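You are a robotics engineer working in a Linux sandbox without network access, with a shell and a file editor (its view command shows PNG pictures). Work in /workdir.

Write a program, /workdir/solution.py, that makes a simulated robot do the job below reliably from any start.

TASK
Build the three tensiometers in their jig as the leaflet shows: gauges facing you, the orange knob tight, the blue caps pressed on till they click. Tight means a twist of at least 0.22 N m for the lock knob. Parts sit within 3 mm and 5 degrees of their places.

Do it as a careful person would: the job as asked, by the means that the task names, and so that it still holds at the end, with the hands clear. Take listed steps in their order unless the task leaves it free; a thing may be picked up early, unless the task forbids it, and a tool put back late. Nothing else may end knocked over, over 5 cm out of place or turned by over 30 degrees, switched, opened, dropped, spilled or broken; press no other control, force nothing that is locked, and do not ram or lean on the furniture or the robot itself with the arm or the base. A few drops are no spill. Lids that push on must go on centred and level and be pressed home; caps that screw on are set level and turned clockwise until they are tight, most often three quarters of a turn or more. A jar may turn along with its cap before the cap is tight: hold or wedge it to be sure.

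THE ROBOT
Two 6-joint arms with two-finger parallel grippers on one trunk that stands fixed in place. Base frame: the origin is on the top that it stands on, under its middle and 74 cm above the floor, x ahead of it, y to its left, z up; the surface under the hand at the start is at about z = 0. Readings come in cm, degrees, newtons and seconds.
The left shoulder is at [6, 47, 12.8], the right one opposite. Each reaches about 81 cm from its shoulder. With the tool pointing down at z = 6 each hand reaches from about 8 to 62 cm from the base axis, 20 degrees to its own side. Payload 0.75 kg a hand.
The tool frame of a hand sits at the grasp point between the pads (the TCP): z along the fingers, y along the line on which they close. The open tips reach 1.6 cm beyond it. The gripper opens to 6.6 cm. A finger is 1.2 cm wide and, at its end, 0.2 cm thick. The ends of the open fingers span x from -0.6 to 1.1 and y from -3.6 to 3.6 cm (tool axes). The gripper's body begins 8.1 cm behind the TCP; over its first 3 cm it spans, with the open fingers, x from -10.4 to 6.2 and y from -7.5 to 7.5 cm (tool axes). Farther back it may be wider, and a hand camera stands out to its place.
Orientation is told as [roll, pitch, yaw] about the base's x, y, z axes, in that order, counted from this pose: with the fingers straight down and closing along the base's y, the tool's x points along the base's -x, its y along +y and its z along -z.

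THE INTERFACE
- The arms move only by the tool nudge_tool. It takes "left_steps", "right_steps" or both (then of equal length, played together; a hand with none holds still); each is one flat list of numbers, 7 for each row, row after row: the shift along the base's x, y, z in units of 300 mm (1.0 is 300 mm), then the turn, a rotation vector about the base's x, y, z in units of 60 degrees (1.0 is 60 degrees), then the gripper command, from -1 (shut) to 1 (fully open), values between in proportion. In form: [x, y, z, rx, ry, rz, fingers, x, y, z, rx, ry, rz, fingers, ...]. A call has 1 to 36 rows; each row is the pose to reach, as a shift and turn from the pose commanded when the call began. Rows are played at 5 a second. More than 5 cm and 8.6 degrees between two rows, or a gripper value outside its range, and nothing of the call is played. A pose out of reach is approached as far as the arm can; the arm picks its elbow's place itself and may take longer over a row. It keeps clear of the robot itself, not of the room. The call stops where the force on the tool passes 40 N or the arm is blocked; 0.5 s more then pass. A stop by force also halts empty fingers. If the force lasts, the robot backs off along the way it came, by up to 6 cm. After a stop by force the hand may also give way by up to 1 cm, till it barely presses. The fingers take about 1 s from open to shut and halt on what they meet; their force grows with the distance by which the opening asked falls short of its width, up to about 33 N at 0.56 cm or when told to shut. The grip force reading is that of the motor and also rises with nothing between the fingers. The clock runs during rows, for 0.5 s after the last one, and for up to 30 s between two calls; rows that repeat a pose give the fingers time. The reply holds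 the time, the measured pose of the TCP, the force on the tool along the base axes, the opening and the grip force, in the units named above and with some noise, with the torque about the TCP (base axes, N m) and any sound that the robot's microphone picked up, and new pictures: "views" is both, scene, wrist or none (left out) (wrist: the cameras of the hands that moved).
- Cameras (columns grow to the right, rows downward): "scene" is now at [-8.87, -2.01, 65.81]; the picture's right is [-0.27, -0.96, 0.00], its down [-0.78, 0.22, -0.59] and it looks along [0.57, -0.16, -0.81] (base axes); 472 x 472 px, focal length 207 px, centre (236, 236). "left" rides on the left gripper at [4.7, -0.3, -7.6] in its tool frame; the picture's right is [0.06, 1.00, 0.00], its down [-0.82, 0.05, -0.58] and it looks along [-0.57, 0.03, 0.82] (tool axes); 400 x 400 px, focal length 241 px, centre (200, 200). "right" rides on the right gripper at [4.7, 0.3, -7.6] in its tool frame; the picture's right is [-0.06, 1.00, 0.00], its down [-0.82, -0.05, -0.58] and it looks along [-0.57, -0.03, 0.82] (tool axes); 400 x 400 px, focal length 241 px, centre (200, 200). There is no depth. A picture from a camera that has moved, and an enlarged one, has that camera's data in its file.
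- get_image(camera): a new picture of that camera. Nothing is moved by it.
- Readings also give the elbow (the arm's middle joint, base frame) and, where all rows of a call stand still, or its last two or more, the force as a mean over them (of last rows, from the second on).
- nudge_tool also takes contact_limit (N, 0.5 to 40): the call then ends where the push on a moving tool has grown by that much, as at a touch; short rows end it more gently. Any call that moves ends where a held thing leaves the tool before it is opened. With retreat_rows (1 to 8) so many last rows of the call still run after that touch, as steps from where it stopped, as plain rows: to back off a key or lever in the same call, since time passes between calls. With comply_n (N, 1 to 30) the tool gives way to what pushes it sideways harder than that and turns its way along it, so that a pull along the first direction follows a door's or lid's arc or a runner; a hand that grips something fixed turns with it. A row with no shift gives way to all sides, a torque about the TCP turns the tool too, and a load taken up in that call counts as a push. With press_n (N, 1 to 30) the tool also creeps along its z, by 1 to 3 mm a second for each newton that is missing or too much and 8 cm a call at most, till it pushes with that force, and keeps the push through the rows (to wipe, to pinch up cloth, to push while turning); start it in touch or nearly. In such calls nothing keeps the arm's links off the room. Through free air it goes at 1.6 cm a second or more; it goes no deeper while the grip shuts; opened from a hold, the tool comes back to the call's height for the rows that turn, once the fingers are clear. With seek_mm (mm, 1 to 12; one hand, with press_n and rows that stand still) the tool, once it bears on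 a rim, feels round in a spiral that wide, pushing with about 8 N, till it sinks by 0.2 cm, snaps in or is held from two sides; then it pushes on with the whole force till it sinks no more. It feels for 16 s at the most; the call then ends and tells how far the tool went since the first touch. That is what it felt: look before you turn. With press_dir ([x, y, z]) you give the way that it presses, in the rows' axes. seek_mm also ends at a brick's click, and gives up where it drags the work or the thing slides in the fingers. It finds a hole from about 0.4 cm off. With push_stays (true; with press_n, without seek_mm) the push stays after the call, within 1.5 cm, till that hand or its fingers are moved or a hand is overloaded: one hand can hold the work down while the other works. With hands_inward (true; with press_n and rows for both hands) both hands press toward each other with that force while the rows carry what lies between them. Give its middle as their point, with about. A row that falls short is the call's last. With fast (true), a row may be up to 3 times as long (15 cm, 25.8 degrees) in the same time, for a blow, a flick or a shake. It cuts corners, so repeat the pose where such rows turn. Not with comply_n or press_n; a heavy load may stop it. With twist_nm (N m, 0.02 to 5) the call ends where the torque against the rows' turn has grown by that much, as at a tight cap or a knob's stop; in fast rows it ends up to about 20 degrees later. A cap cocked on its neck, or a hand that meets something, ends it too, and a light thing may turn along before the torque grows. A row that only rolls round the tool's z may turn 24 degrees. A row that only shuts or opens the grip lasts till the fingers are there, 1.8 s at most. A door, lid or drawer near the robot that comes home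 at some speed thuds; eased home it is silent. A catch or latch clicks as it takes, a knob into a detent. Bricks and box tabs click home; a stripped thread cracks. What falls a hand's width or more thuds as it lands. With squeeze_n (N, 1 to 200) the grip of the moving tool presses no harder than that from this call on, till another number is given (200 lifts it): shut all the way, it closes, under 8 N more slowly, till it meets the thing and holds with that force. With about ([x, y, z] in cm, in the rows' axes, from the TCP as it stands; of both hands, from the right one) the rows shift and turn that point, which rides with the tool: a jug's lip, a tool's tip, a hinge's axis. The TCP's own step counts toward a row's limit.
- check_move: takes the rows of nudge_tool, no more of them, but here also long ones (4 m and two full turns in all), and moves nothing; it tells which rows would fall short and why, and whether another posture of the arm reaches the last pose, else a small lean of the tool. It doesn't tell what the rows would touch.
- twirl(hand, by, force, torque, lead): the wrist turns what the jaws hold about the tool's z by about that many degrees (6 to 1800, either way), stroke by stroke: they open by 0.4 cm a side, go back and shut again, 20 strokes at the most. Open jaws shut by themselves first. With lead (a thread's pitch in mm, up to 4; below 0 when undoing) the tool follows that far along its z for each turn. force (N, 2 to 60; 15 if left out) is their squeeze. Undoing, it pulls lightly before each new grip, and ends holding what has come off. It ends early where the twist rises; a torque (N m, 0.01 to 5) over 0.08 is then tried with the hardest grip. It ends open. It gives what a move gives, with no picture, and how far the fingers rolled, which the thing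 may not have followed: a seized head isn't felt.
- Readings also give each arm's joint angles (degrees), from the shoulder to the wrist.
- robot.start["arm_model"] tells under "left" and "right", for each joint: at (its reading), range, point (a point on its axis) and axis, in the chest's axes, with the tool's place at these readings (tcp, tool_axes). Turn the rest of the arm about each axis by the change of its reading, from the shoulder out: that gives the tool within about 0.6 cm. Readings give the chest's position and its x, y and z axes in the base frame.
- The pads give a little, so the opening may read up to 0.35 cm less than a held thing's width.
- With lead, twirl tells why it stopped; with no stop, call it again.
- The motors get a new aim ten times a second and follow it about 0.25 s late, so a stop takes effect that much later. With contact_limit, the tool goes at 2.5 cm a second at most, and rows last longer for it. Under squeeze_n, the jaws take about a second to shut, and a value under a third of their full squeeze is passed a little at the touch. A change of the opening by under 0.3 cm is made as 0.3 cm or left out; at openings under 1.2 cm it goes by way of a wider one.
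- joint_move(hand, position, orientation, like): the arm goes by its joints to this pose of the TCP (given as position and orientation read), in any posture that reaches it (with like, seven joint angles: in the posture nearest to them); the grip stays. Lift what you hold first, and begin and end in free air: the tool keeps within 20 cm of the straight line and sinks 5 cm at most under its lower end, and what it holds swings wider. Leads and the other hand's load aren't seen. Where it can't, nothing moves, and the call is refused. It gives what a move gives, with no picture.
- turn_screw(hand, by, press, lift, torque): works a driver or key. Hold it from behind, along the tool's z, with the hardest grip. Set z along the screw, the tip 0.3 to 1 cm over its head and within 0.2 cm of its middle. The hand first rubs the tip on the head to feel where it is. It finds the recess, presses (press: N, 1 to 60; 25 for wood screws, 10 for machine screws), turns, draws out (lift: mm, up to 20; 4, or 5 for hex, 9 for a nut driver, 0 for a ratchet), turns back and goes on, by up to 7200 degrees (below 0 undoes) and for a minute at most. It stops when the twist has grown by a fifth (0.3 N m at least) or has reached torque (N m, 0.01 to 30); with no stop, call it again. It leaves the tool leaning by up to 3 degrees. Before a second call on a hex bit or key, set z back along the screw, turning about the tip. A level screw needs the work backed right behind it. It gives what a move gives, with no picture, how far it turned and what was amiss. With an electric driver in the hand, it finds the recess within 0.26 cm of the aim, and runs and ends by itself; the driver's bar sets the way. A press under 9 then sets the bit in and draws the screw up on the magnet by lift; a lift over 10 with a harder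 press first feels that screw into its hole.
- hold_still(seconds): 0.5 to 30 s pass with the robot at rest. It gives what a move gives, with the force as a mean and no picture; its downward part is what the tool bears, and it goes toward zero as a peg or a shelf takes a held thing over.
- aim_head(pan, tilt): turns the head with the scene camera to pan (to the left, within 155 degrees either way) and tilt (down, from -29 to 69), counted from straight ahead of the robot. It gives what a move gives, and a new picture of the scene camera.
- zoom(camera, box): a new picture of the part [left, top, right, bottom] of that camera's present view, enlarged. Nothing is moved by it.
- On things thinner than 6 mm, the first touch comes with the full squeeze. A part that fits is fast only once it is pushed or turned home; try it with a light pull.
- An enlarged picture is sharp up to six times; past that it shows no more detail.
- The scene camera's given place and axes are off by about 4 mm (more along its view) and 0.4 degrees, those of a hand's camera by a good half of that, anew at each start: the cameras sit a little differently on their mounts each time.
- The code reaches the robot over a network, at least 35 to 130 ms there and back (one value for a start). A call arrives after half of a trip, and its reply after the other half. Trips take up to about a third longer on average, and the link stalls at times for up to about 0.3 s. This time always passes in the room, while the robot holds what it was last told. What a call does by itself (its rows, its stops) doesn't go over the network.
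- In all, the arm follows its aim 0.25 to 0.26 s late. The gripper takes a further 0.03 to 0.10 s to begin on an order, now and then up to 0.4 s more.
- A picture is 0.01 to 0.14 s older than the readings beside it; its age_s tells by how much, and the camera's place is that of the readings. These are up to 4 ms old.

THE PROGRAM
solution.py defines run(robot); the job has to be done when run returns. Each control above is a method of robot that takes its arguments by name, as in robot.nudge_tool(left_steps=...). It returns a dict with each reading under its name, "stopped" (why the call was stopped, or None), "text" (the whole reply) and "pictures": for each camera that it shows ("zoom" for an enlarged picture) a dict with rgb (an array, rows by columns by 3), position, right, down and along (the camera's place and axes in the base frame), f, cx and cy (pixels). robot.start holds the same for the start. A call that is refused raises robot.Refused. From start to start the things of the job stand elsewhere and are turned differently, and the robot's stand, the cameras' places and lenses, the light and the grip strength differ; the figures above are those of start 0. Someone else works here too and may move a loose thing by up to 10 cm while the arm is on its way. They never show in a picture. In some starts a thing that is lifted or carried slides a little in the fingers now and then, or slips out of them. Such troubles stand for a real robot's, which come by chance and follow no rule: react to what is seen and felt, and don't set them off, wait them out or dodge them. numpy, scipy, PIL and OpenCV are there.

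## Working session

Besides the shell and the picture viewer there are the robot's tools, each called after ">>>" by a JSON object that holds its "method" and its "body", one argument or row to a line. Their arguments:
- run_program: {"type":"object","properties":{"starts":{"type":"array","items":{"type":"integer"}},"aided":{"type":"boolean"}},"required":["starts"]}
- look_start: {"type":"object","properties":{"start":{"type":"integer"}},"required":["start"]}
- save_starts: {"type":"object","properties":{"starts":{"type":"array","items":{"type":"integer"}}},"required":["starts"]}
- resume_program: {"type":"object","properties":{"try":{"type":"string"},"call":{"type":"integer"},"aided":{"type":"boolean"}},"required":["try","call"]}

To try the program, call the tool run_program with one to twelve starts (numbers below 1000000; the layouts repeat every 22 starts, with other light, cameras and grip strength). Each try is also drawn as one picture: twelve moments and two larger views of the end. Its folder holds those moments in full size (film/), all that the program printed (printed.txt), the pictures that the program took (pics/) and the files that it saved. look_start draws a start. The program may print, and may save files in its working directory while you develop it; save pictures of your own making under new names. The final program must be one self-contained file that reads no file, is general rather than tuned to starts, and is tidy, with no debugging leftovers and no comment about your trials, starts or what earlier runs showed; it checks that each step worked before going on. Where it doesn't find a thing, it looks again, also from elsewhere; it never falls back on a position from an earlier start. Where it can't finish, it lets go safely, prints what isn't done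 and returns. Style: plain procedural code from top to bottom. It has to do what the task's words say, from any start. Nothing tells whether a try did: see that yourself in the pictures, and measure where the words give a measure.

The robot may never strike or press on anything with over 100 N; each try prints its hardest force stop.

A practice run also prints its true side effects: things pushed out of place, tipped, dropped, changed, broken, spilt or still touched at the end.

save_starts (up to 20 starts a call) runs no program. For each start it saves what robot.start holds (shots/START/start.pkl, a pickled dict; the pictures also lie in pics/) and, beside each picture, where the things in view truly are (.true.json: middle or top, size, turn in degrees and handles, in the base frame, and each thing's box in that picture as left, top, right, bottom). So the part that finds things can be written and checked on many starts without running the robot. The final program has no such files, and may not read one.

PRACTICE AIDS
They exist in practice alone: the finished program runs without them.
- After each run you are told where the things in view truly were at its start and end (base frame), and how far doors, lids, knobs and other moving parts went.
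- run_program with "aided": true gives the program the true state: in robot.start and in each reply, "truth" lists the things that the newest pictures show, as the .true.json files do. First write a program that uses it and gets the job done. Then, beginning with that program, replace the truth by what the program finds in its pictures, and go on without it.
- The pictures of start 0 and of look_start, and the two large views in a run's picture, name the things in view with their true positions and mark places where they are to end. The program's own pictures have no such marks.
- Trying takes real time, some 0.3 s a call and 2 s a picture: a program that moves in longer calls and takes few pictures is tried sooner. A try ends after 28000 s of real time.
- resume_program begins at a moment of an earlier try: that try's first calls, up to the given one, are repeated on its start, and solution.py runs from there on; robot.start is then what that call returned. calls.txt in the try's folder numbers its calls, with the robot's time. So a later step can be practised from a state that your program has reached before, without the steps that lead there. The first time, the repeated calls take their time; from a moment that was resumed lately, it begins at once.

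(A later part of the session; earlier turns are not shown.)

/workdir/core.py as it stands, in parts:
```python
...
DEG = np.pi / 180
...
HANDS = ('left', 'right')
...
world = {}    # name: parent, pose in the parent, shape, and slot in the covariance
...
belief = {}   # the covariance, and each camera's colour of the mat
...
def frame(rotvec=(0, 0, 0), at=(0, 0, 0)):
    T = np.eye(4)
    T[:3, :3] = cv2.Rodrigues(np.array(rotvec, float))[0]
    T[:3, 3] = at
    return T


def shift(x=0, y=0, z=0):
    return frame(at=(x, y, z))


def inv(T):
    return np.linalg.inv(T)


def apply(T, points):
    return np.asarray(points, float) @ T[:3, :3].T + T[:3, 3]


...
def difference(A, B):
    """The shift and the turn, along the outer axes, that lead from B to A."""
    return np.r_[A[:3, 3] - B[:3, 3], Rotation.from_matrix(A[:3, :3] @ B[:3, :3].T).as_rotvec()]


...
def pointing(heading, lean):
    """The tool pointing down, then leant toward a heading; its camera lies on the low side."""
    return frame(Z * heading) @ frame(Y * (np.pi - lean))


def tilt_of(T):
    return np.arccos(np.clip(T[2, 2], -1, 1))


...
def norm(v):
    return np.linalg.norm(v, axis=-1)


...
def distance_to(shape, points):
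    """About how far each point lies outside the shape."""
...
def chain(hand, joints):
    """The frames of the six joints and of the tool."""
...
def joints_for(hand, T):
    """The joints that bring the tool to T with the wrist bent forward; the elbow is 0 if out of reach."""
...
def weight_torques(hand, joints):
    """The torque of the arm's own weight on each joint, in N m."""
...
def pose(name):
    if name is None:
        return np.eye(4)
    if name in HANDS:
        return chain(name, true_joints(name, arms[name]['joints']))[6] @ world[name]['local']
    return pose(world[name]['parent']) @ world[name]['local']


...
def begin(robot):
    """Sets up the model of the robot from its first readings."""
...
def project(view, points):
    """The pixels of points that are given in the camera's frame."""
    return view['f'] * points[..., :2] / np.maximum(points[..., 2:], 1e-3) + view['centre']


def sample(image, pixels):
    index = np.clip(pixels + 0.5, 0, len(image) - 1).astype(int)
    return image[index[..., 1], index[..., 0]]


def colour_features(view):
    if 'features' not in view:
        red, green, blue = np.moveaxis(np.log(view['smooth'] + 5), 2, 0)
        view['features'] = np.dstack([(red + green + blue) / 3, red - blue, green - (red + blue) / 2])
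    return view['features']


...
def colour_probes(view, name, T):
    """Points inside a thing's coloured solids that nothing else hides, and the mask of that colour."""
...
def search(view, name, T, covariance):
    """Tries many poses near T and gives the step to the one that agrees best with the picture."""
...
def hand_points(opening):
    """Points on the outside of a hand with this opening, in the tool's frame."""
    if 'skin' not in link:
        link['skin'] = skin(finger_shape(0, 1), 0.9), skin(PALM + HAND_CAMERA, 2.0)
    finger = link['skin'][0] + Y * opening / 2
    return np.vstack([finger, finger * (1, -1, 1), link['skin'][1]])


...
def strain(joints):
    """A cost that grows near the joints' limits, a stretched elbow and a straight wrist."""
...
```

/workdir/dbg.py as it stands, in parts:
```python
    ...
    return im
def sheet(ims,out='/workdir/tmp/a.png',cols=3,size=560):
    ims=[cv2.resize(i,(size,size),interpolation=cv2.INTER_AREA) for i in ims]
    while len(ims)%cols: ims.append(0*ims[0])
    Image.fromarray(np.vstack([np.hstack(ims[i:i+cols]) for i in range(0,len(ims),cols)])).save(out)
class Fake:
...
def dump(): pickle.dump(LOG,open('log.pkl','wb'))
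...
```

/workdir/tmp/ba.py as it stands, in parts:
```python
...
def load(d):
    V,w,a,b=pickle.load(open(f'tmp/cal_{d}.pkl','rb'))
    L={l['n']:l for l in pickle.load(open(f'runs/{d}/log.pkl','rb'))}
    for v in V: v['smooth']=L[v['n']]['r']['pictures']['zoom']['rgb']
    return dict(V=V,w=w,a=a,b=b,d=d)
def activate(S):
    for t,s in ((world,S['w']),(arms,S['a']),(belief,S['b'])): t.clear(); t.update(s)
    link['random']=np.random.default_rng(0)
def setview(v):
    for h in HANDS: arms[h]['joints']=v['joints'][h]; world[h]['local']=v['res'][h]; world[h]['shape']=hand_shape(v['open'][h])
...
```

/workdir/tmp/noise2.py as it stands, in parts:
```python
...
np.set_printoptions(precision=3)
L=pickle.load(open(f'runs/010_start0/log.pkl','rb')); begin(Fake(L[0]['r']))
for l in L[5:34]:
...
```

```bash
cd /workdir && head -c 1500 runs/010_start0/check.txt; echo; grep -h "text:" runs/010_start*/log.txt | cut -d' ' -f2- | sed 's/[0-9.]\+/N/g' | sort | uniq -c | sort -rn | head; python3 - <<'E'
import json,glob
for f in sorted(glob.glob('shots/*/pics/000_scene.true.json'),key=lambda s:int(s.split('/')[1]))[:22]:
    t=json.load(open(f)); t=t if isinstance(t,list) else t.get('things',t)
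    g=lambda n:[(round(x['centre'][0]),round(x['centre'][1]))+((round(x['yaw']),) if 'cap' not in n and 'knob' not in n else ()) for x in t if n in x['name']]
    print(f.split('/')[1],*[g(n) for n in ('shaft board','steady','gauge board','knob','cap')])
E
```

```text
20 8: left hand would fall short: row 8, 9, 10, 11 (row 8: the arm would meet the robot's body; short by 2.2 cm and 0.0 degrees; no clear posture reaches the last pose from here; it does with the tool turned by [-21.0, 22.0, 0.0] degrees about the base axes)
10 8: left hand would fall short: row 6, 7, 8, 9, 10, 11 (row 6: the arm would meet the robot's body; short by 0.5 cm and 0.0 degrees; no clear posture reaches the last pose from here)
0 8: left hand would fall short: row 5, 6, 7, 8, 9, 10, 11 (row 5: the arm would meet the robot's body; short by 0.7 cm and 0.0 degrees; no clear posture reaches the last pose from here)
20 20: left hand would fall short: row 8, 9, 10, 11 (row 8: the arm would meet the robot's body; short by 2.2 cm and 0.0 degrees; no clear posture reaches the last pose from here; it does with the tool turned by [-21.0, 22.0, 0.0] degrees about the base axes)
10 20: left hand would fall short: row 6, 7, 8, 9, 10, 11 (row 6: the arm would meet the robot's body; short by 0.5 cm and 0.0 degrees; no clear posture reaches the last pose from here)
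0 20: left hand would fall short: row 5, 6, 7, 8, 9, 10, 11 (row 5: the arm would meet the robot's body; short by 0.8 cm and 0.0 degrees; no clear posture reaches the last pose from here)
20 32: left hand would fall short: row 8, 9, 10, 11 (row 8: the arm would meet the robot's body; short by 2.2 cm and 0.0 degrees; no clear posture reaches the last pose from here; it does with the tool turned by [-21.0, 22.0, 0.0] degr
      7   text: right hand out of reach, approached as far as the arm can: row N (row N: the arm would meet the robot's body; short by N cm and N degrees)
      1   text: left hand out of reach, approached as far as the arm can: row N (row N: the arm would meet the robot's body; short by N cm and N degrees)
0 [(27, 18, -117)] [(16, -16, -93)] [(38, -43, -110)] [(22, -55)] [(20, -34), (25, -36), (24, -45)]
1 [(26, 21, -91)] [(16, -13, -77)] [(37, -42, -119)] [(19, -50)] [(17, -33), (22, -32), (21, -43)]
2 [(25, 20, -87)] [(21, -10, -96)] [(39, -45, -97)] [(24, -50)] [(22, -32), (31, -36), (20, -40)]
3 [(20, 18, -81)] [(16, -16, -89)] [(39, -42, -109)] [(26, -49)] [(27, -33), (19, -35), (25, -40)]
4 [] [(25, -25, -88)] [(38, -60, -79)] [(19, -63)] [(28, -48), (22, -51), (27, -52)]
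5 [(27, 19, -81)] [(17, -12, -104)] [(38, -42, -67)] [(22, -52)] [(26, -38), (11, -35), (17, -35)]
6 [(37, 25, -96)] [(17, -2, -94)] [(39, -33, -76)] [(19, -39)] [(14, -22), (10, -20), (16, -30)]
7 [] [(23, -28, -93)] [(41, -59, -56)] [(18, -59)] [(17, -37), (23, -50), (28, -49)]
8 [] [(23, -28, -90)] [(36, -55, -92)] [(17, -53)] [(22, -47), (27, -47), (29, -52)]
9 [] [(20, -23, -89)] [(34, -54, -97)] [(19, -64)] [(8, -35), (13, -36), (18, -57)]
10 [(31, 23, -117)] [(13, -6, -85)] [(31, -36, -67)] [(8, -33)] [(20, -25), (15, -25), (20, -32)]
11 [(32, 21, -70)] [(18, -8, -81)] [(36, -40, -89)] [(22, -53)] [(16, -32), (28, -40), (23, -32)]
12 [(25, 16, -116)] [(19, -18, -80)] [(33, -51, -70)] [(15, -56)] [(31, -36), (20, -38), (15, -38)]
13 [] [(21, -26, -109)] [] [(33, -56)] [(32, -46), (24, -52), (18, -54)]
14 [(31, 21, -53)] [(21, -10, -90)] [(35, -42, -95)] [(22, -49)] [(21, -31), (26, -36), (21, -39)]
15 [(34, 21, -117)] [(15, -14, -111)] [(40, -36, -94)] [(29, -42)] [(17, -33), (22, -38), (10, -34)]
16 [(32, 21, -96)] [(20, -11, -88)] [(37, -40, -109)] [(25, -54)] [(11, -23), (11, -32), (24, -48)]
17 [(24, 20, -101)] [(19, -8, -87)] [(38, -44, -80)] [(19, -54)] [(16, -28), (9, -27), (21, -38)]
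18 [(24, 25, -75)] [(14, -6, -83)] [(33, -38, -73)] [(22, -33)] [(15, -28), (15, -33), (3, -31)]
19 [(36, 23, -63)] [(13, -8, -82)] [(34, -34, -79)] [(22, -50)] [(11, -28), (14, -33), (25, -33)]
20 [] [(20, -20, -87)] [(40, -55, -81)] [(17, -55)] [(12, -34), (20, -46), (29, -44)]
21 [(24, 28, -105)] [(15, -4, -93)] [(36, -34, -97)] [(24, -38)] [(24, -22), (23, -17), (13, -31)]
```

```bash
cd /workdir && cat > solution.py <<'E'
import sys; sys.path.insert(0, '/workdir')
from dbg import *
import dbg, core as c
from core import *
h = 'right'
def run(robot):
    begin(robot); rng = np.random.default_rng(2); out = []
    T0 = shift(32, -22, 22) @ pointing(.6, .3); q0 = joints_for(h, T0)
    robot.joint_move(hand=h, position=T0[:3, 3].tolist(), orientation=Rotation.from_matrix((T0 @ inv(pointing(0, 0)))[:3, :3]).as_euler('xyz', degrees=True).tolist())
    while len(out) < 260:
        R = pointing(rng.uniform(-np.pi, np.pi), rng.uniform(0, 50) * DEG) @ frame(Z * rng.choice([0, 0, np.pi, np.pi / 2, -np.pi / 2]))
        az = rng.uniform(-80, 10) * DEG; z = rng.choice([3, 3, 12, 20])
        Ts = [shift(r * np.cos(az), r * np.sin(az), z) @ R for r in range(34, 3, -2)]
        Q = np.array([joints_for(h, T) for T in Ts])
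        if any(strain(q) > 8 for q in Q[:12]) or np.abs(np.diff(Q[:12], axis=0)).max() > .5: continue
        P = [chain(h, q)[6] for q in np.linspace(q0, Q[0], 7)[1:-1]] + Ts
        rows = np.concatenate([np.r_[difference(T, T0) / np.repeat([30, 60 * DEG], 3), 1] for T in P]).tolist()
        try: out.append((P, robot.check_move(right_steps=rows)['text']))
        except robot.Refused as e: out.append((P, 'refused ' + str(e)))
    pickle.dump(out, open('chk.pkl', 'wb'))
E
```

```text
(no output)
```

>>> {"method": "run_program", "body": {
  "starts": [0]
}}

```text
start 0: the program ran to its end; ended at 13 s after 261 calls; force stops 0; side effects: none; picture: runs/013_start0/film.png
truly, at the start (base frame, cm): porous tip middle [26.5, 24.9, 4.9], turned 153.0 degrees; tensiometer shaft middle [31.2, 15.6, 5.4], turned 153.0 degrees; gauge head middle [40.6, -36.9, 4.4], turned -96.0 degrees; porous tip middle [23.7, 19.4, 4.9], turned 153.0 degrees; tensiometer shaft middle [28.4, 10.0, 6.4], turned 153.0 degrees; gauge head middle [38.3, -43.1, 4.4], turned -119.0 degrees; porous tip middle [20.9, 13.8, 4.9], turned 153.0 degrees; tensiometer shaft middle [34.0, 21.1, 7.4], turned 153.0 degrees; gauge head middle [35.9, -49.9, 4.4], turned -104.0 degrees; steady bar middle [15.5, -15.7, 0.6], turned -93.0 degrees; filler cap middle [20.2, -33.6, 0.9], turned -180.0 degrees; filler cap middle [24.8, -36.2, 0.9], turned -167.0 degrees; filler cap middle [24.2, -44.7, 0.9], turned -178.0 degrees; lock knob middle [22.4, -54.6, 1.1], turned 167.0 degrees; shaft board middle [27.4, 17.5, 1.8], turned -117.0 degrees; gauge board middle [38.1, -43.2, 1.5], turned -110.0 degrees
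truly, at the end (base frame, cm): porous tip middle [26.5, 24.9, 4.9], turned 153.0 degrees; tensiometer shaft middle [31.2, 15.6, 5.4], turned 153.0 degrees; gauge head middle [40.6, -36.9, 4.4], turned -96.0 degrees; porous tip middle [23.7, 19.4, 4.9], turned 153.0 degrees; tensiometer shaft middle [28.4, 10.0, 6.4], turned 153.0 degrees; gauge head middle [38.3, -43.1, 4.4], turned -119.0 degrees; porous tip middle [20.9, 13.8, 4.9], turned 153.0 degrees; tensiometer shaft middle [34.0, 21.1, 7.4], turned 153.0 degrees; gauge head middle [35.9, -49.9, 4.4], turned -104.0 degrees; steady bar middle [15.5, -15.7, 0.6], turned -93.0 degrees; filler cap middle [20.2, -33.6, 0.9], turned -180.0 degrees; filler cap middle [24.8, -36.2, 0.9], turned -167.0 degrees; filler cap middle [24.2, -44.7, 0.9], turned -178.0 degrees; lock knob middle [22.4, -54.6, 1.1], turned 167.0 degrees; shaft board middle [27.4, 17.5, 1.8], turned -117.0 degrees; gauge board middle [38.1, -43.2, 1.5], turned -110.0 degrees
```

```bash
cd /workdir && cat > tmp/body.py <<'E'
import sys,re; sys.path.insert(0,'/workdir'); sys.path.insert(0,'/workdir/tmp')
from dbg import *
from core import *
from collections import Counter
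begin(Fake(pickle.load(open('runs/010_start0/log.pkl','rb'))[0]['r']))
out=pickle.load(open('runs/013_start0/chk.pkl','rb'))
print(Counter(re.sub(r'[-\d.,]+ ?','',t)[:110] for P,t in out).most_common(8))
D=[]
for P,t in out:
    m=re.search(r"\(row (\d+): the arm would meet the robot's body; short by ([\d.]+) cm and ([\d.]+)",t)
    if m and int(m[1])>6 and float(m[3])<.2:
        T=P[int(m[1])-1].copy(); d=T[:3,3]*(1,1,0); T[:3,3]+=d/norm(d)*float(m[2]); D.append(T)
print(len(D)); pickle.dump(D,open('tmp/body.pkl','wb'))
for T in D[:30]:
    F=chain('right',joints_for('right',T)); print(T[:3,3],'wrist',F[4][:2,3],'%.1f'%norm(F[4][:2,3]),'origin in tool',apply(inv(T),[0,0,T[2,3]+10]),'lean %.0f'%(180-tilt_of(T)/DEG))
E
python3 tmp/body.py
```

```text
[("right hand would fall short: row (row : the arm would meet the robot's body; short by cm and degrees; no clear", 243), ('right hand would fall short: row (row : joint at its end (is at the shoulder); short by cm and degrees; no cle', 13), ('every row is in reach', 4)]
202
[ 25.68 -10.91   3.  ] wrist [15.64 -6.38] 16.9 origin in tool [  0.6   17.76 -23.72] lean 33
[ 3.88 -7.67  3.  ] wrist [14.86 -9.95] 17.9 origin in tool [-10.05  -6.72  -5.26] lean 34
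[24.31 -7.69  3.  ] wrist [18.32  5.42] 19.1 origin in tool [  4.61 -18.92 -19.26] lean 46
[15.9  -0.11  3.  ] wrist [17.32  1.02] 17.4 origin in tool [ 10.   -13.22  -8.83] lean 5
[ 22.26 -19.05  20.  ] wrist [ 12.42 -20.08] 23.6 origin in tool [-12.56 -21.26 -18.67] lean 30
[ 6.54 -4.61 20.  ] wrist [ 14.48 -11.  ] 18.2 origin in tool [-11.97   0.5   -4.53] lean 31
[ 12.59 -22.29  12.  ] wrist [ 10.53 -27.74] 29.7 origin in tool [19.65 18.61 -4.78] lean 17
[ 14.   -11.31  12.  ] wrist [ 14.55 -10.91] 18.2 origin in tool [ 4.94 17.4  -9.84] lean 2
[8.72 1.17 3.  ] wrist [19.37 -6.8 ] 20.5 origin in tool [11.35 -6.16 -3.28] lean 42
[  9.91 -27.04  12.  ] wrist [ 11.4  -24.27] 26.8 origin in tool [-21.5  -17.35 -12.89] lean 9
[ 6.41 -5.27  3.  ] wrist [19.58 -3.62] 19.9 origin in tool [-10.91  -6.03  -3.68] lean 42
[12.71 -8.7  12.  ] wrist [ 12.73 -18.3 ] 22.3 origin in tool [-12.68 -12.47  -4.57] lean 29
[11.43 -6.61 12.  ] wrist [15.26 -7.47] 17.0 origin in tool [-14.32  -3.94  -7.33] lean 11
[11.75 -1.14  3.  ] wrist [16.84 -0.72] 16.9 origin in tool [13.79  2.08 -6.69] lean 15
[ 13.81 -11.54  20.  ] wrist [ 14.58 -10.9 ] 18.2 origin in tool [ 3.75 17.7  -9.82] lean 3
[ 14.03 -15.08   3.  ] wrist [ 13.68 -14.3 ] 19.8 origin in tool [ -6.48 -19.11 -10.83] lean 2
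[ 12.08 -21.89   3.  ] wrist [ 11.96 -21.91] 25.0 origin in tool [-23.43   8.67 -10.05] lean 0
[ 16.86 -23.47  12.  ] wrist [ 12.01 -21.57] 24.7 origin in tool [ 20.82  15.69 -15.98] lean 15
[ 3.42 -6.22  3.  ] wrist [ 15.96 -14.22] 21.4 origin in tool [-11.6   -3.4   -2.04] lean 48
[28.08 -0.97 20.  ] wrist [17.48  1.99] 17.6 origin in tool [  6.61  17.28 -23.39] lean 33
[14.99 -6.89 20.  ] wrist [15.24 -7.77] 17.1 origin in tool [12.56 11.15 -9.5 ] lean 3
[ 11.12 -11.23  12.  ] wrist [14.89 -8.96] 17.4 origin in tool [ -5.86 -15.35  -8.93] lean 13
[ 26.54 -15.82  20.  ] wrist [ 14.36 -11.57] 18.4 origin in tool [ -6.2   16.65 -27.19] lean 40
[12.27 -5.86 20.  ] wrist [ 14.1  -12.55] 18.9 origin in tool [-10.29 -11.81  -6.29] lean 20
[14.34 -8.16 20.  ] wrist [15.09 -8.32] 17.2 origin in tool [-16.06  -5.11  -9.39] lean 2
[25.25 -8.03 12.  ] wrist [15.61 -6.19] 16.8 origin in tool [-18.    -3.15 -21.64] lean 29
[27.61 -6.65 12.  ] wrist [ 14.13 -12.87] 19.1 origin in tool [-17.61   7.47 -23.25] lean 48
[10.11 -9.1   3.  ] wrist [14.67 -9.88] 17.7 origin in tool [-13.52  -7.24  -7.06] lean 13
[28.18  1.1   3.  ] wrist [17.11 -0.15] 17.1 origin in tool [ 17.77   2.08 -23.98] lean 34
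[  2.83 -14.22  20.  ] wrist [14.95 -8.91] 17.4 origin in tool [ 4.29 14.16 -9.55] lean 41
```

```bash
cd /workdir && cat >> tmp/body.py <<'E'
W=np.array([joints_for('right',T)[0]/DEG for T in D]); print(np.sort(W).round(1))
pts=hand_points(6.6); link['skin']
for T,w in sorted(zip(D,W),key=lambda x:x[1]):
    if w<76:
        P=apply(T,pts); print(T[:3,3],'%.1f'%w,'mast %.1f'%distance_to(MAST,P).min(),'axis %.1f'%norm(P[:,:2]).min(),pts[norm(P[:,:2]).argmin()],'z %.0f'%P[norm(P[:,:2]).argmin(),2])
print(np.sort([distance_to(MAST,apply(T,pts)).min() for T in D]).round(1)[:60])
E
python3 tmp/body.py | tail -n +33 | cut -c1-170 | head -70
```

```text
[68.3 69.  70.4 71.4 71.5 71.6 72.2 72.4 72.6 72.6 72.8 73.1 73.3 74.6 75.2 76.5 76.5 76.5 76.5 76.5 76.5 76.5 76.6 76.6 76.6 76.6 76.6 76.6 76.6 76.6 76.6 76.6 76.6
 76.6 76.6 76.6 76.6 76.6 76.6 76.6 76.6 76.6 76.6 76.6 76.6 76.6 76.6 76.6 76.6 76.6 76.6 76.6 76.6 76.7 76.7 76.7 76.7 76.7 76.7 76.7 76.7 76.7 76.7 76.7 76.7 76.7
 76.7 76.7 76.7 76.7 76.7 76.7 76.7 76.7 76.7 76.7 76.7 76.7 76.7 76.7 76.7 76.7 76.7 76.7 76.7 76.7 76.7 76.7 76.7 76.7 76.7 76.7 76.7 76.7 76.7 76.7 76.7 76.7 76.7
 76.7 76.7 76.7 76.7 76.7 76.7 76.7 76.7 76.7 76.7 76.7 76.7 76.7 76.7 76.7 76.7 76.7 76.7 76.7 76.7 76.7 76.7 76.7 76.7 76.7 76.8 76.8 76.8 76.8 76.8 76.8 76.8 76.8
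 76.8 76.8 76.8 76.8 76.8 76.8 76.8 76.8 76.8 76.8 76.8 76.8 76.8 76.8 76.8 76.8 76.8 76.8 76.8 76.8 76.8 76.8 76.8 76.8 76.8 76.8 76.8 76.8 76.8 76.8 76.8 76.8 76.8
 76.8 76.8 76.8 76.8 76.8 76.8 76.8 76.8 76.8 76.8 76.8 76.8 76.8 76.8 76.8 76.8 76.8 76.8 76.8 76.8 76.8 76.8 76.8 76.9 76.9 76.9 76.9 76.9 76.9 76.9 76.9 76.9 76.9
 76.9 76.9 76.9 77. ]
[ 8.11 -4.13  3.  ] 68.3 mast 2.6 axis 5.5 [0.86 3.3  1.72] z 4
[ 7.98 -4.38  3.  ] 69.0 mast 2.5 axis 5.5 [-0.17  3.3   1.69] z 4
[8.79 0.46 3.  ] 70.4 mast 1.4 axis 5.4 [ 0.86 -3.3   1.72] z 2
[ 6.17 -2.33  3.  ] 71.4 mast 1.2 axis 5.2 [ 0.86 -3.3   1.72] z 2
[ 8.97 -2.8   3.  ] 71.5 mast 2.2 axis 5.6 [ 0.86 -3.3   1.72] z 4
[8.72 1.17 3.  ] 71.6 mast 1.4 axis 5.3 [ 0.86 -3.3   1.72] z 2
[ 8.93 -2.6   3.  ] 72.2 mast 2.1 axis 5.6 [0.86 3.3  1.72] z 3
[ 4.35 -8.67  3.  ] 72.4 mast 2.0 axis 5.4 [ 1.26  4.48 -0.55] z 4
[ 6.41 -5.27  3.  ] 72.6 mast 1.2 axis 5.2 [-0.17 -3.3   1.69] z 2
[ 3.25 -7.31  3.  ] 72.6 mast 1.1 axis 5.1 [-0.17 -3.3   1.69] z 2
[ 4.07 -8.58  3.  ] 72.8 mast 1.9 axis 5.7 [-1.16 -4.46 -1.44] z 5
[ 3.42 -6.22  3.  ] 73.1 mast 0.9 axis 4.9 [-0.17 -3.3   1.69] z 2
[ 4.37 -7.64  3.  ] 73.3 mast 2.4 axis 5.6 [ 0.86 -3.3   1.72] z 4
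[ 7.27 -5.31  3.  ] 74.6 mast 1.4 axis 5.4 [0.99 3.69 0.96] z 3
[ 2.83 -5.74 12.  ] 75.2 mast 2.3 axis 2.8 [-0.42 -3.59  0.91] z 12
[0.9 1.1 1.2 1.2 1.4 1.4 1.4 1.5 1.8 1.8 1.9 2.  2.1 2.2 2.3 2.4 2.5 2.5 2.6 3.5 3.7 3.7 3.7 3.7 4.1 4.2 4.3 4.3 4.6 4.6 5.2 5.3 5.3 5.4 5.5 5.7 5.8 5.9 5.9 6.1 6.4 6.5
 6.5 6.6 6.6 6.8 6.9 7.  7.  7.  7.1 7.2 7.2 7.2 7.2 7.3 7.4 7.5 7.7 8. ]
```

```bash
cd /workdir && cat > tmp/cols.py <<'E'
import sys,re; sys.path.insert(0,'/workdir'); sys.path.insert(0,'/workdir/tmp')
from ba import *
SS,p=pickle.load(open('tmp/ba.pkl','rb')); F={}
for S in SS:
    activate(S); L={l['n']:l for l in pickle.load(open(f"runs/{S['d']}/log.pkl",'rb'))}
    for n in S['names']: world[n]['local']=S['T'][n]
    for v in S['V']:
        setview(v); cam=v['camera']; world[cam]['local']=inv(pose(world[cam]['parent']))@v['C']
        w=dict(v); w['maps']={}; w['smooth']=cv2.GaussianBlur(L[v['n']]['r']['pictures']['zoom']['rgb'].astype('f4'),(0,0),.7)
        for n in v['used']:
            pr,m=colour_probes(w,n,S['T'][n])
            if len(pr)<5: continue
            u=project(w,apply(inv(v['C'])@S['T'][n],pr)); col=[s['colour'] for s in world[n]['shape'] if s['colour']][0]
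            F.setdefault((col,v['hand']=='scene'),[]).append(np.r_[np.median(sample(colour_features(w),u)-belief['mat'][cam],0),sample(m,u).mean()])
for k,f in sorted(F.items()):
    f=np.array(f); q=np.percentile(f,[0,4,50,96,100],axis=0); print(k,len(f),'b',q[:,0],'rb',q[:,1],'g',q[:,2],'score',q[:3,3])
E
python3 tmp/cols.py
cat > tmp/fit3.py <<'E'
import sys; sys.path.insert(0,'/workdir')
from dbg import *
from core import *
begin(Fake(pickle.load(open('runs/010_start0/log.pkl','rb'))[0]['r']))
A=[]
for d in (0,2,5):
    R=pickle.load(open(f'runs/011_start{d}/R.pkl','rb'))
    for i,r in enumerate(R):
        k=i%21; dr={2:1,3:1,12:-1,13:-1,14:-1,16:1,17:-1,18:1,19:1}.get(k)
        if dr:
            for h in HANDS: A.append(np.r_[dr,(r[2][h][0]-r[2][h][1])/DEG,weight_torques(h,r[2][h][1])])
A=np.array(A); np.set_printoptions(precision=3)
for j in range(6):
    M=np.c_[-A[:,7+j],A[:,0],A[:,0]*np.abs(A[:,7+j])]; x=np.linalg.lstsq(M,A[:,1+j],rcond=None)[0]; print(j,x,np.std(M@x-A[:,1+j]).round(3))
E
python3 tmp/fit3.py
```

```text
('black', False) 121 b [-2.46 -2.37 -1.99 -1.24 -0.73] rb [0.11 0.18 0.47 0.71 0.87] g [-0.08 -0.03 -0.01  0.06  0.15] score [0.11 0.7  1.  ]
('black', True) 18 b [-1.86 -1.86 -1.72 -1.57 -1.57] rb [0.41 0.42 0.5  0.61 0.62] g [-0.03 -0.03 -0.02  0.    0.  ] score [0.92 0.92 1.  ]
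('blue', False) 177 b [-1.29 -1.16 -0.79 -0.16  0.  ] rb [-0.85 -0.82 -0.73 -0.4  -0.04] g [-0.12 -0.1  -0.06 -0.04 -0.04] score [0.17 0.72 1.  ]
('blue', True) 32 b [-0.37 -0.34 -0.18 -0.06 -0.01] rb [-0.73 -0.72 -0.62 -0.46 -0.43] g [-0.1  -0.09 -0.08 -0.07 -0.07] score [1. 1. 1.]
('dark', False) 78 b [-1.37 -1.13 -0.69 -0.42 -0.3 ] rb [0.08 0.3  0.33 0.38 0.41] g [-0.04 -0.03 -0.02 -0.01 -0.  ] score [0.33 0.48 0.85]
('dark', True) 15 b [-0.51 -0.5  -0.42 -0.37 -0.37] rb [0.33 0.33 0.33 0.34 0.34] g [-0.03 -0.03 -0.03 -0.02 -0.02] score [0.81 0.81 0.86]
('green', False) 56 b [-1.22 -1.15 -0.85 -0.5  -0.46] rb [0.25 0.26 0.37 0.68 0.88] g [0.24 0.43 0.59 0.65 0.67] score [0.33 0.5  0.99]
('green', True) 6 b [-0.83 -0.83 -0.74 -0.69 -0.69] rb [0.34 0.34 0.36 0.38 0.38] g [0.64 0.64 0.65 0.66 0.66] score [0.99 0.99 1.  ]
('grey', False) 115 b [-0.72 -0.52 -0.06  0.17  0.28] rb [0.33 0.34 0.36 0.39 0.51] g [0.   0.01 0.01 0.02 0.04] score [0.09 0.24 0.6 ]
('grey', True) 17 b [0.04 0.06 0.1  0.13 0.14] rb [0.34 0.34 0.36 0.36 0.37] g [0.   0.01 0.01 0.01 0.01] score [0.8  0.8  0.83]
('orange', False) 55 b [-1.01 -0.9  -0.55 -0.09 -0.03] rb [0.81 1.1  1.54 1.8  1.92] g [-0.1  -0.04  0.08  0.15  0.19] score [0.1  0.46 0.98]
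('orange', True) 9 b [-0.53 -0.5  -0.23 -0.17 -0.17] rb [1.57 1.6  1.73 1.81 1.82] g [0.12 0.12 0.13 0.15 0.16] score [0.97 0.97 0.98]
('red', False) 51 b [-1.39 -1.34 -1.06 -0.55 -0.46] rb [1.33 1.51 1.73 1.93 1.97] g [-0.46 -0.45 -0.35 -0.19  0.14] score [0.   0.45 0.98]
('red', True) 6 b [-0.96 -0.96 -0.92 -0.85 -0.85] rb [1.84 1.85 1.92 1.94 1.94] g [-0.41 -0.41 -0.4  -0.39 -0.39] score [1. 1. 1.]
('white', False) 208 b [-0.71 -0.52 -0.17  0.17  0.47] rb [0.36 0.42 0.5  0.6  0.7 ] g [-0.03  0.    0.01  0.03  0.04] score [0.48 0.65 1.  ]
('white', True) 31 b [-0.27 -0.21 -0.15  0.03  0.04] rb [0.42 0.42 0.48 0.57 0.58] g [0.   0.   0.01 0.02 0.02] score [0.83 0.86 0.99]
('wood', False) 179 b [-1.4  -0.69 -0.31 -0.07  0.07] rb [0.67 0.82 0.97 1.08 1.29] g [-0.01  0.01  0.04  0.06  0.1 ] score [0.39 0.7  0.93]
('wood', True) 23 b [-0.54 -0.41 -0.34 -0.22 -0.21] rb [0.91 0.97 1.01 1.04 1.04] g [0.01 0.01 0.04 0.04 0.05] score [0.93 0.94 0.98]
('yellow', False) 48 b [-1.13 -1.02 -0.8  -0.35 -0.29] rb [0.94 1.54 2.13 2.74 3.06] g [0.12 0.39 0.61 0.91 1.11] score [0.23 0.9  1.  ]
('yellow', True) 8 b [-0.66 -0.65 -0.53 -0.47 -0.47] rb [2.17 2.19 2.33 2.45 2.45] g [0.69 0.7  0.76 0.79 0.8 ] score [0.98 0.98 0.98]
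0 [0.    0.277 0.   ] 0.125
1 [0.157 0.26  0.05 ] 0.191
2 [ 0.154  0.922 -0.138] 0.287
3 [0.52  0.12  0.093] 0.176
4 [0.183 0.11  0.085] 0.214
5 [0.    0.201 0.   ] 0.23
```

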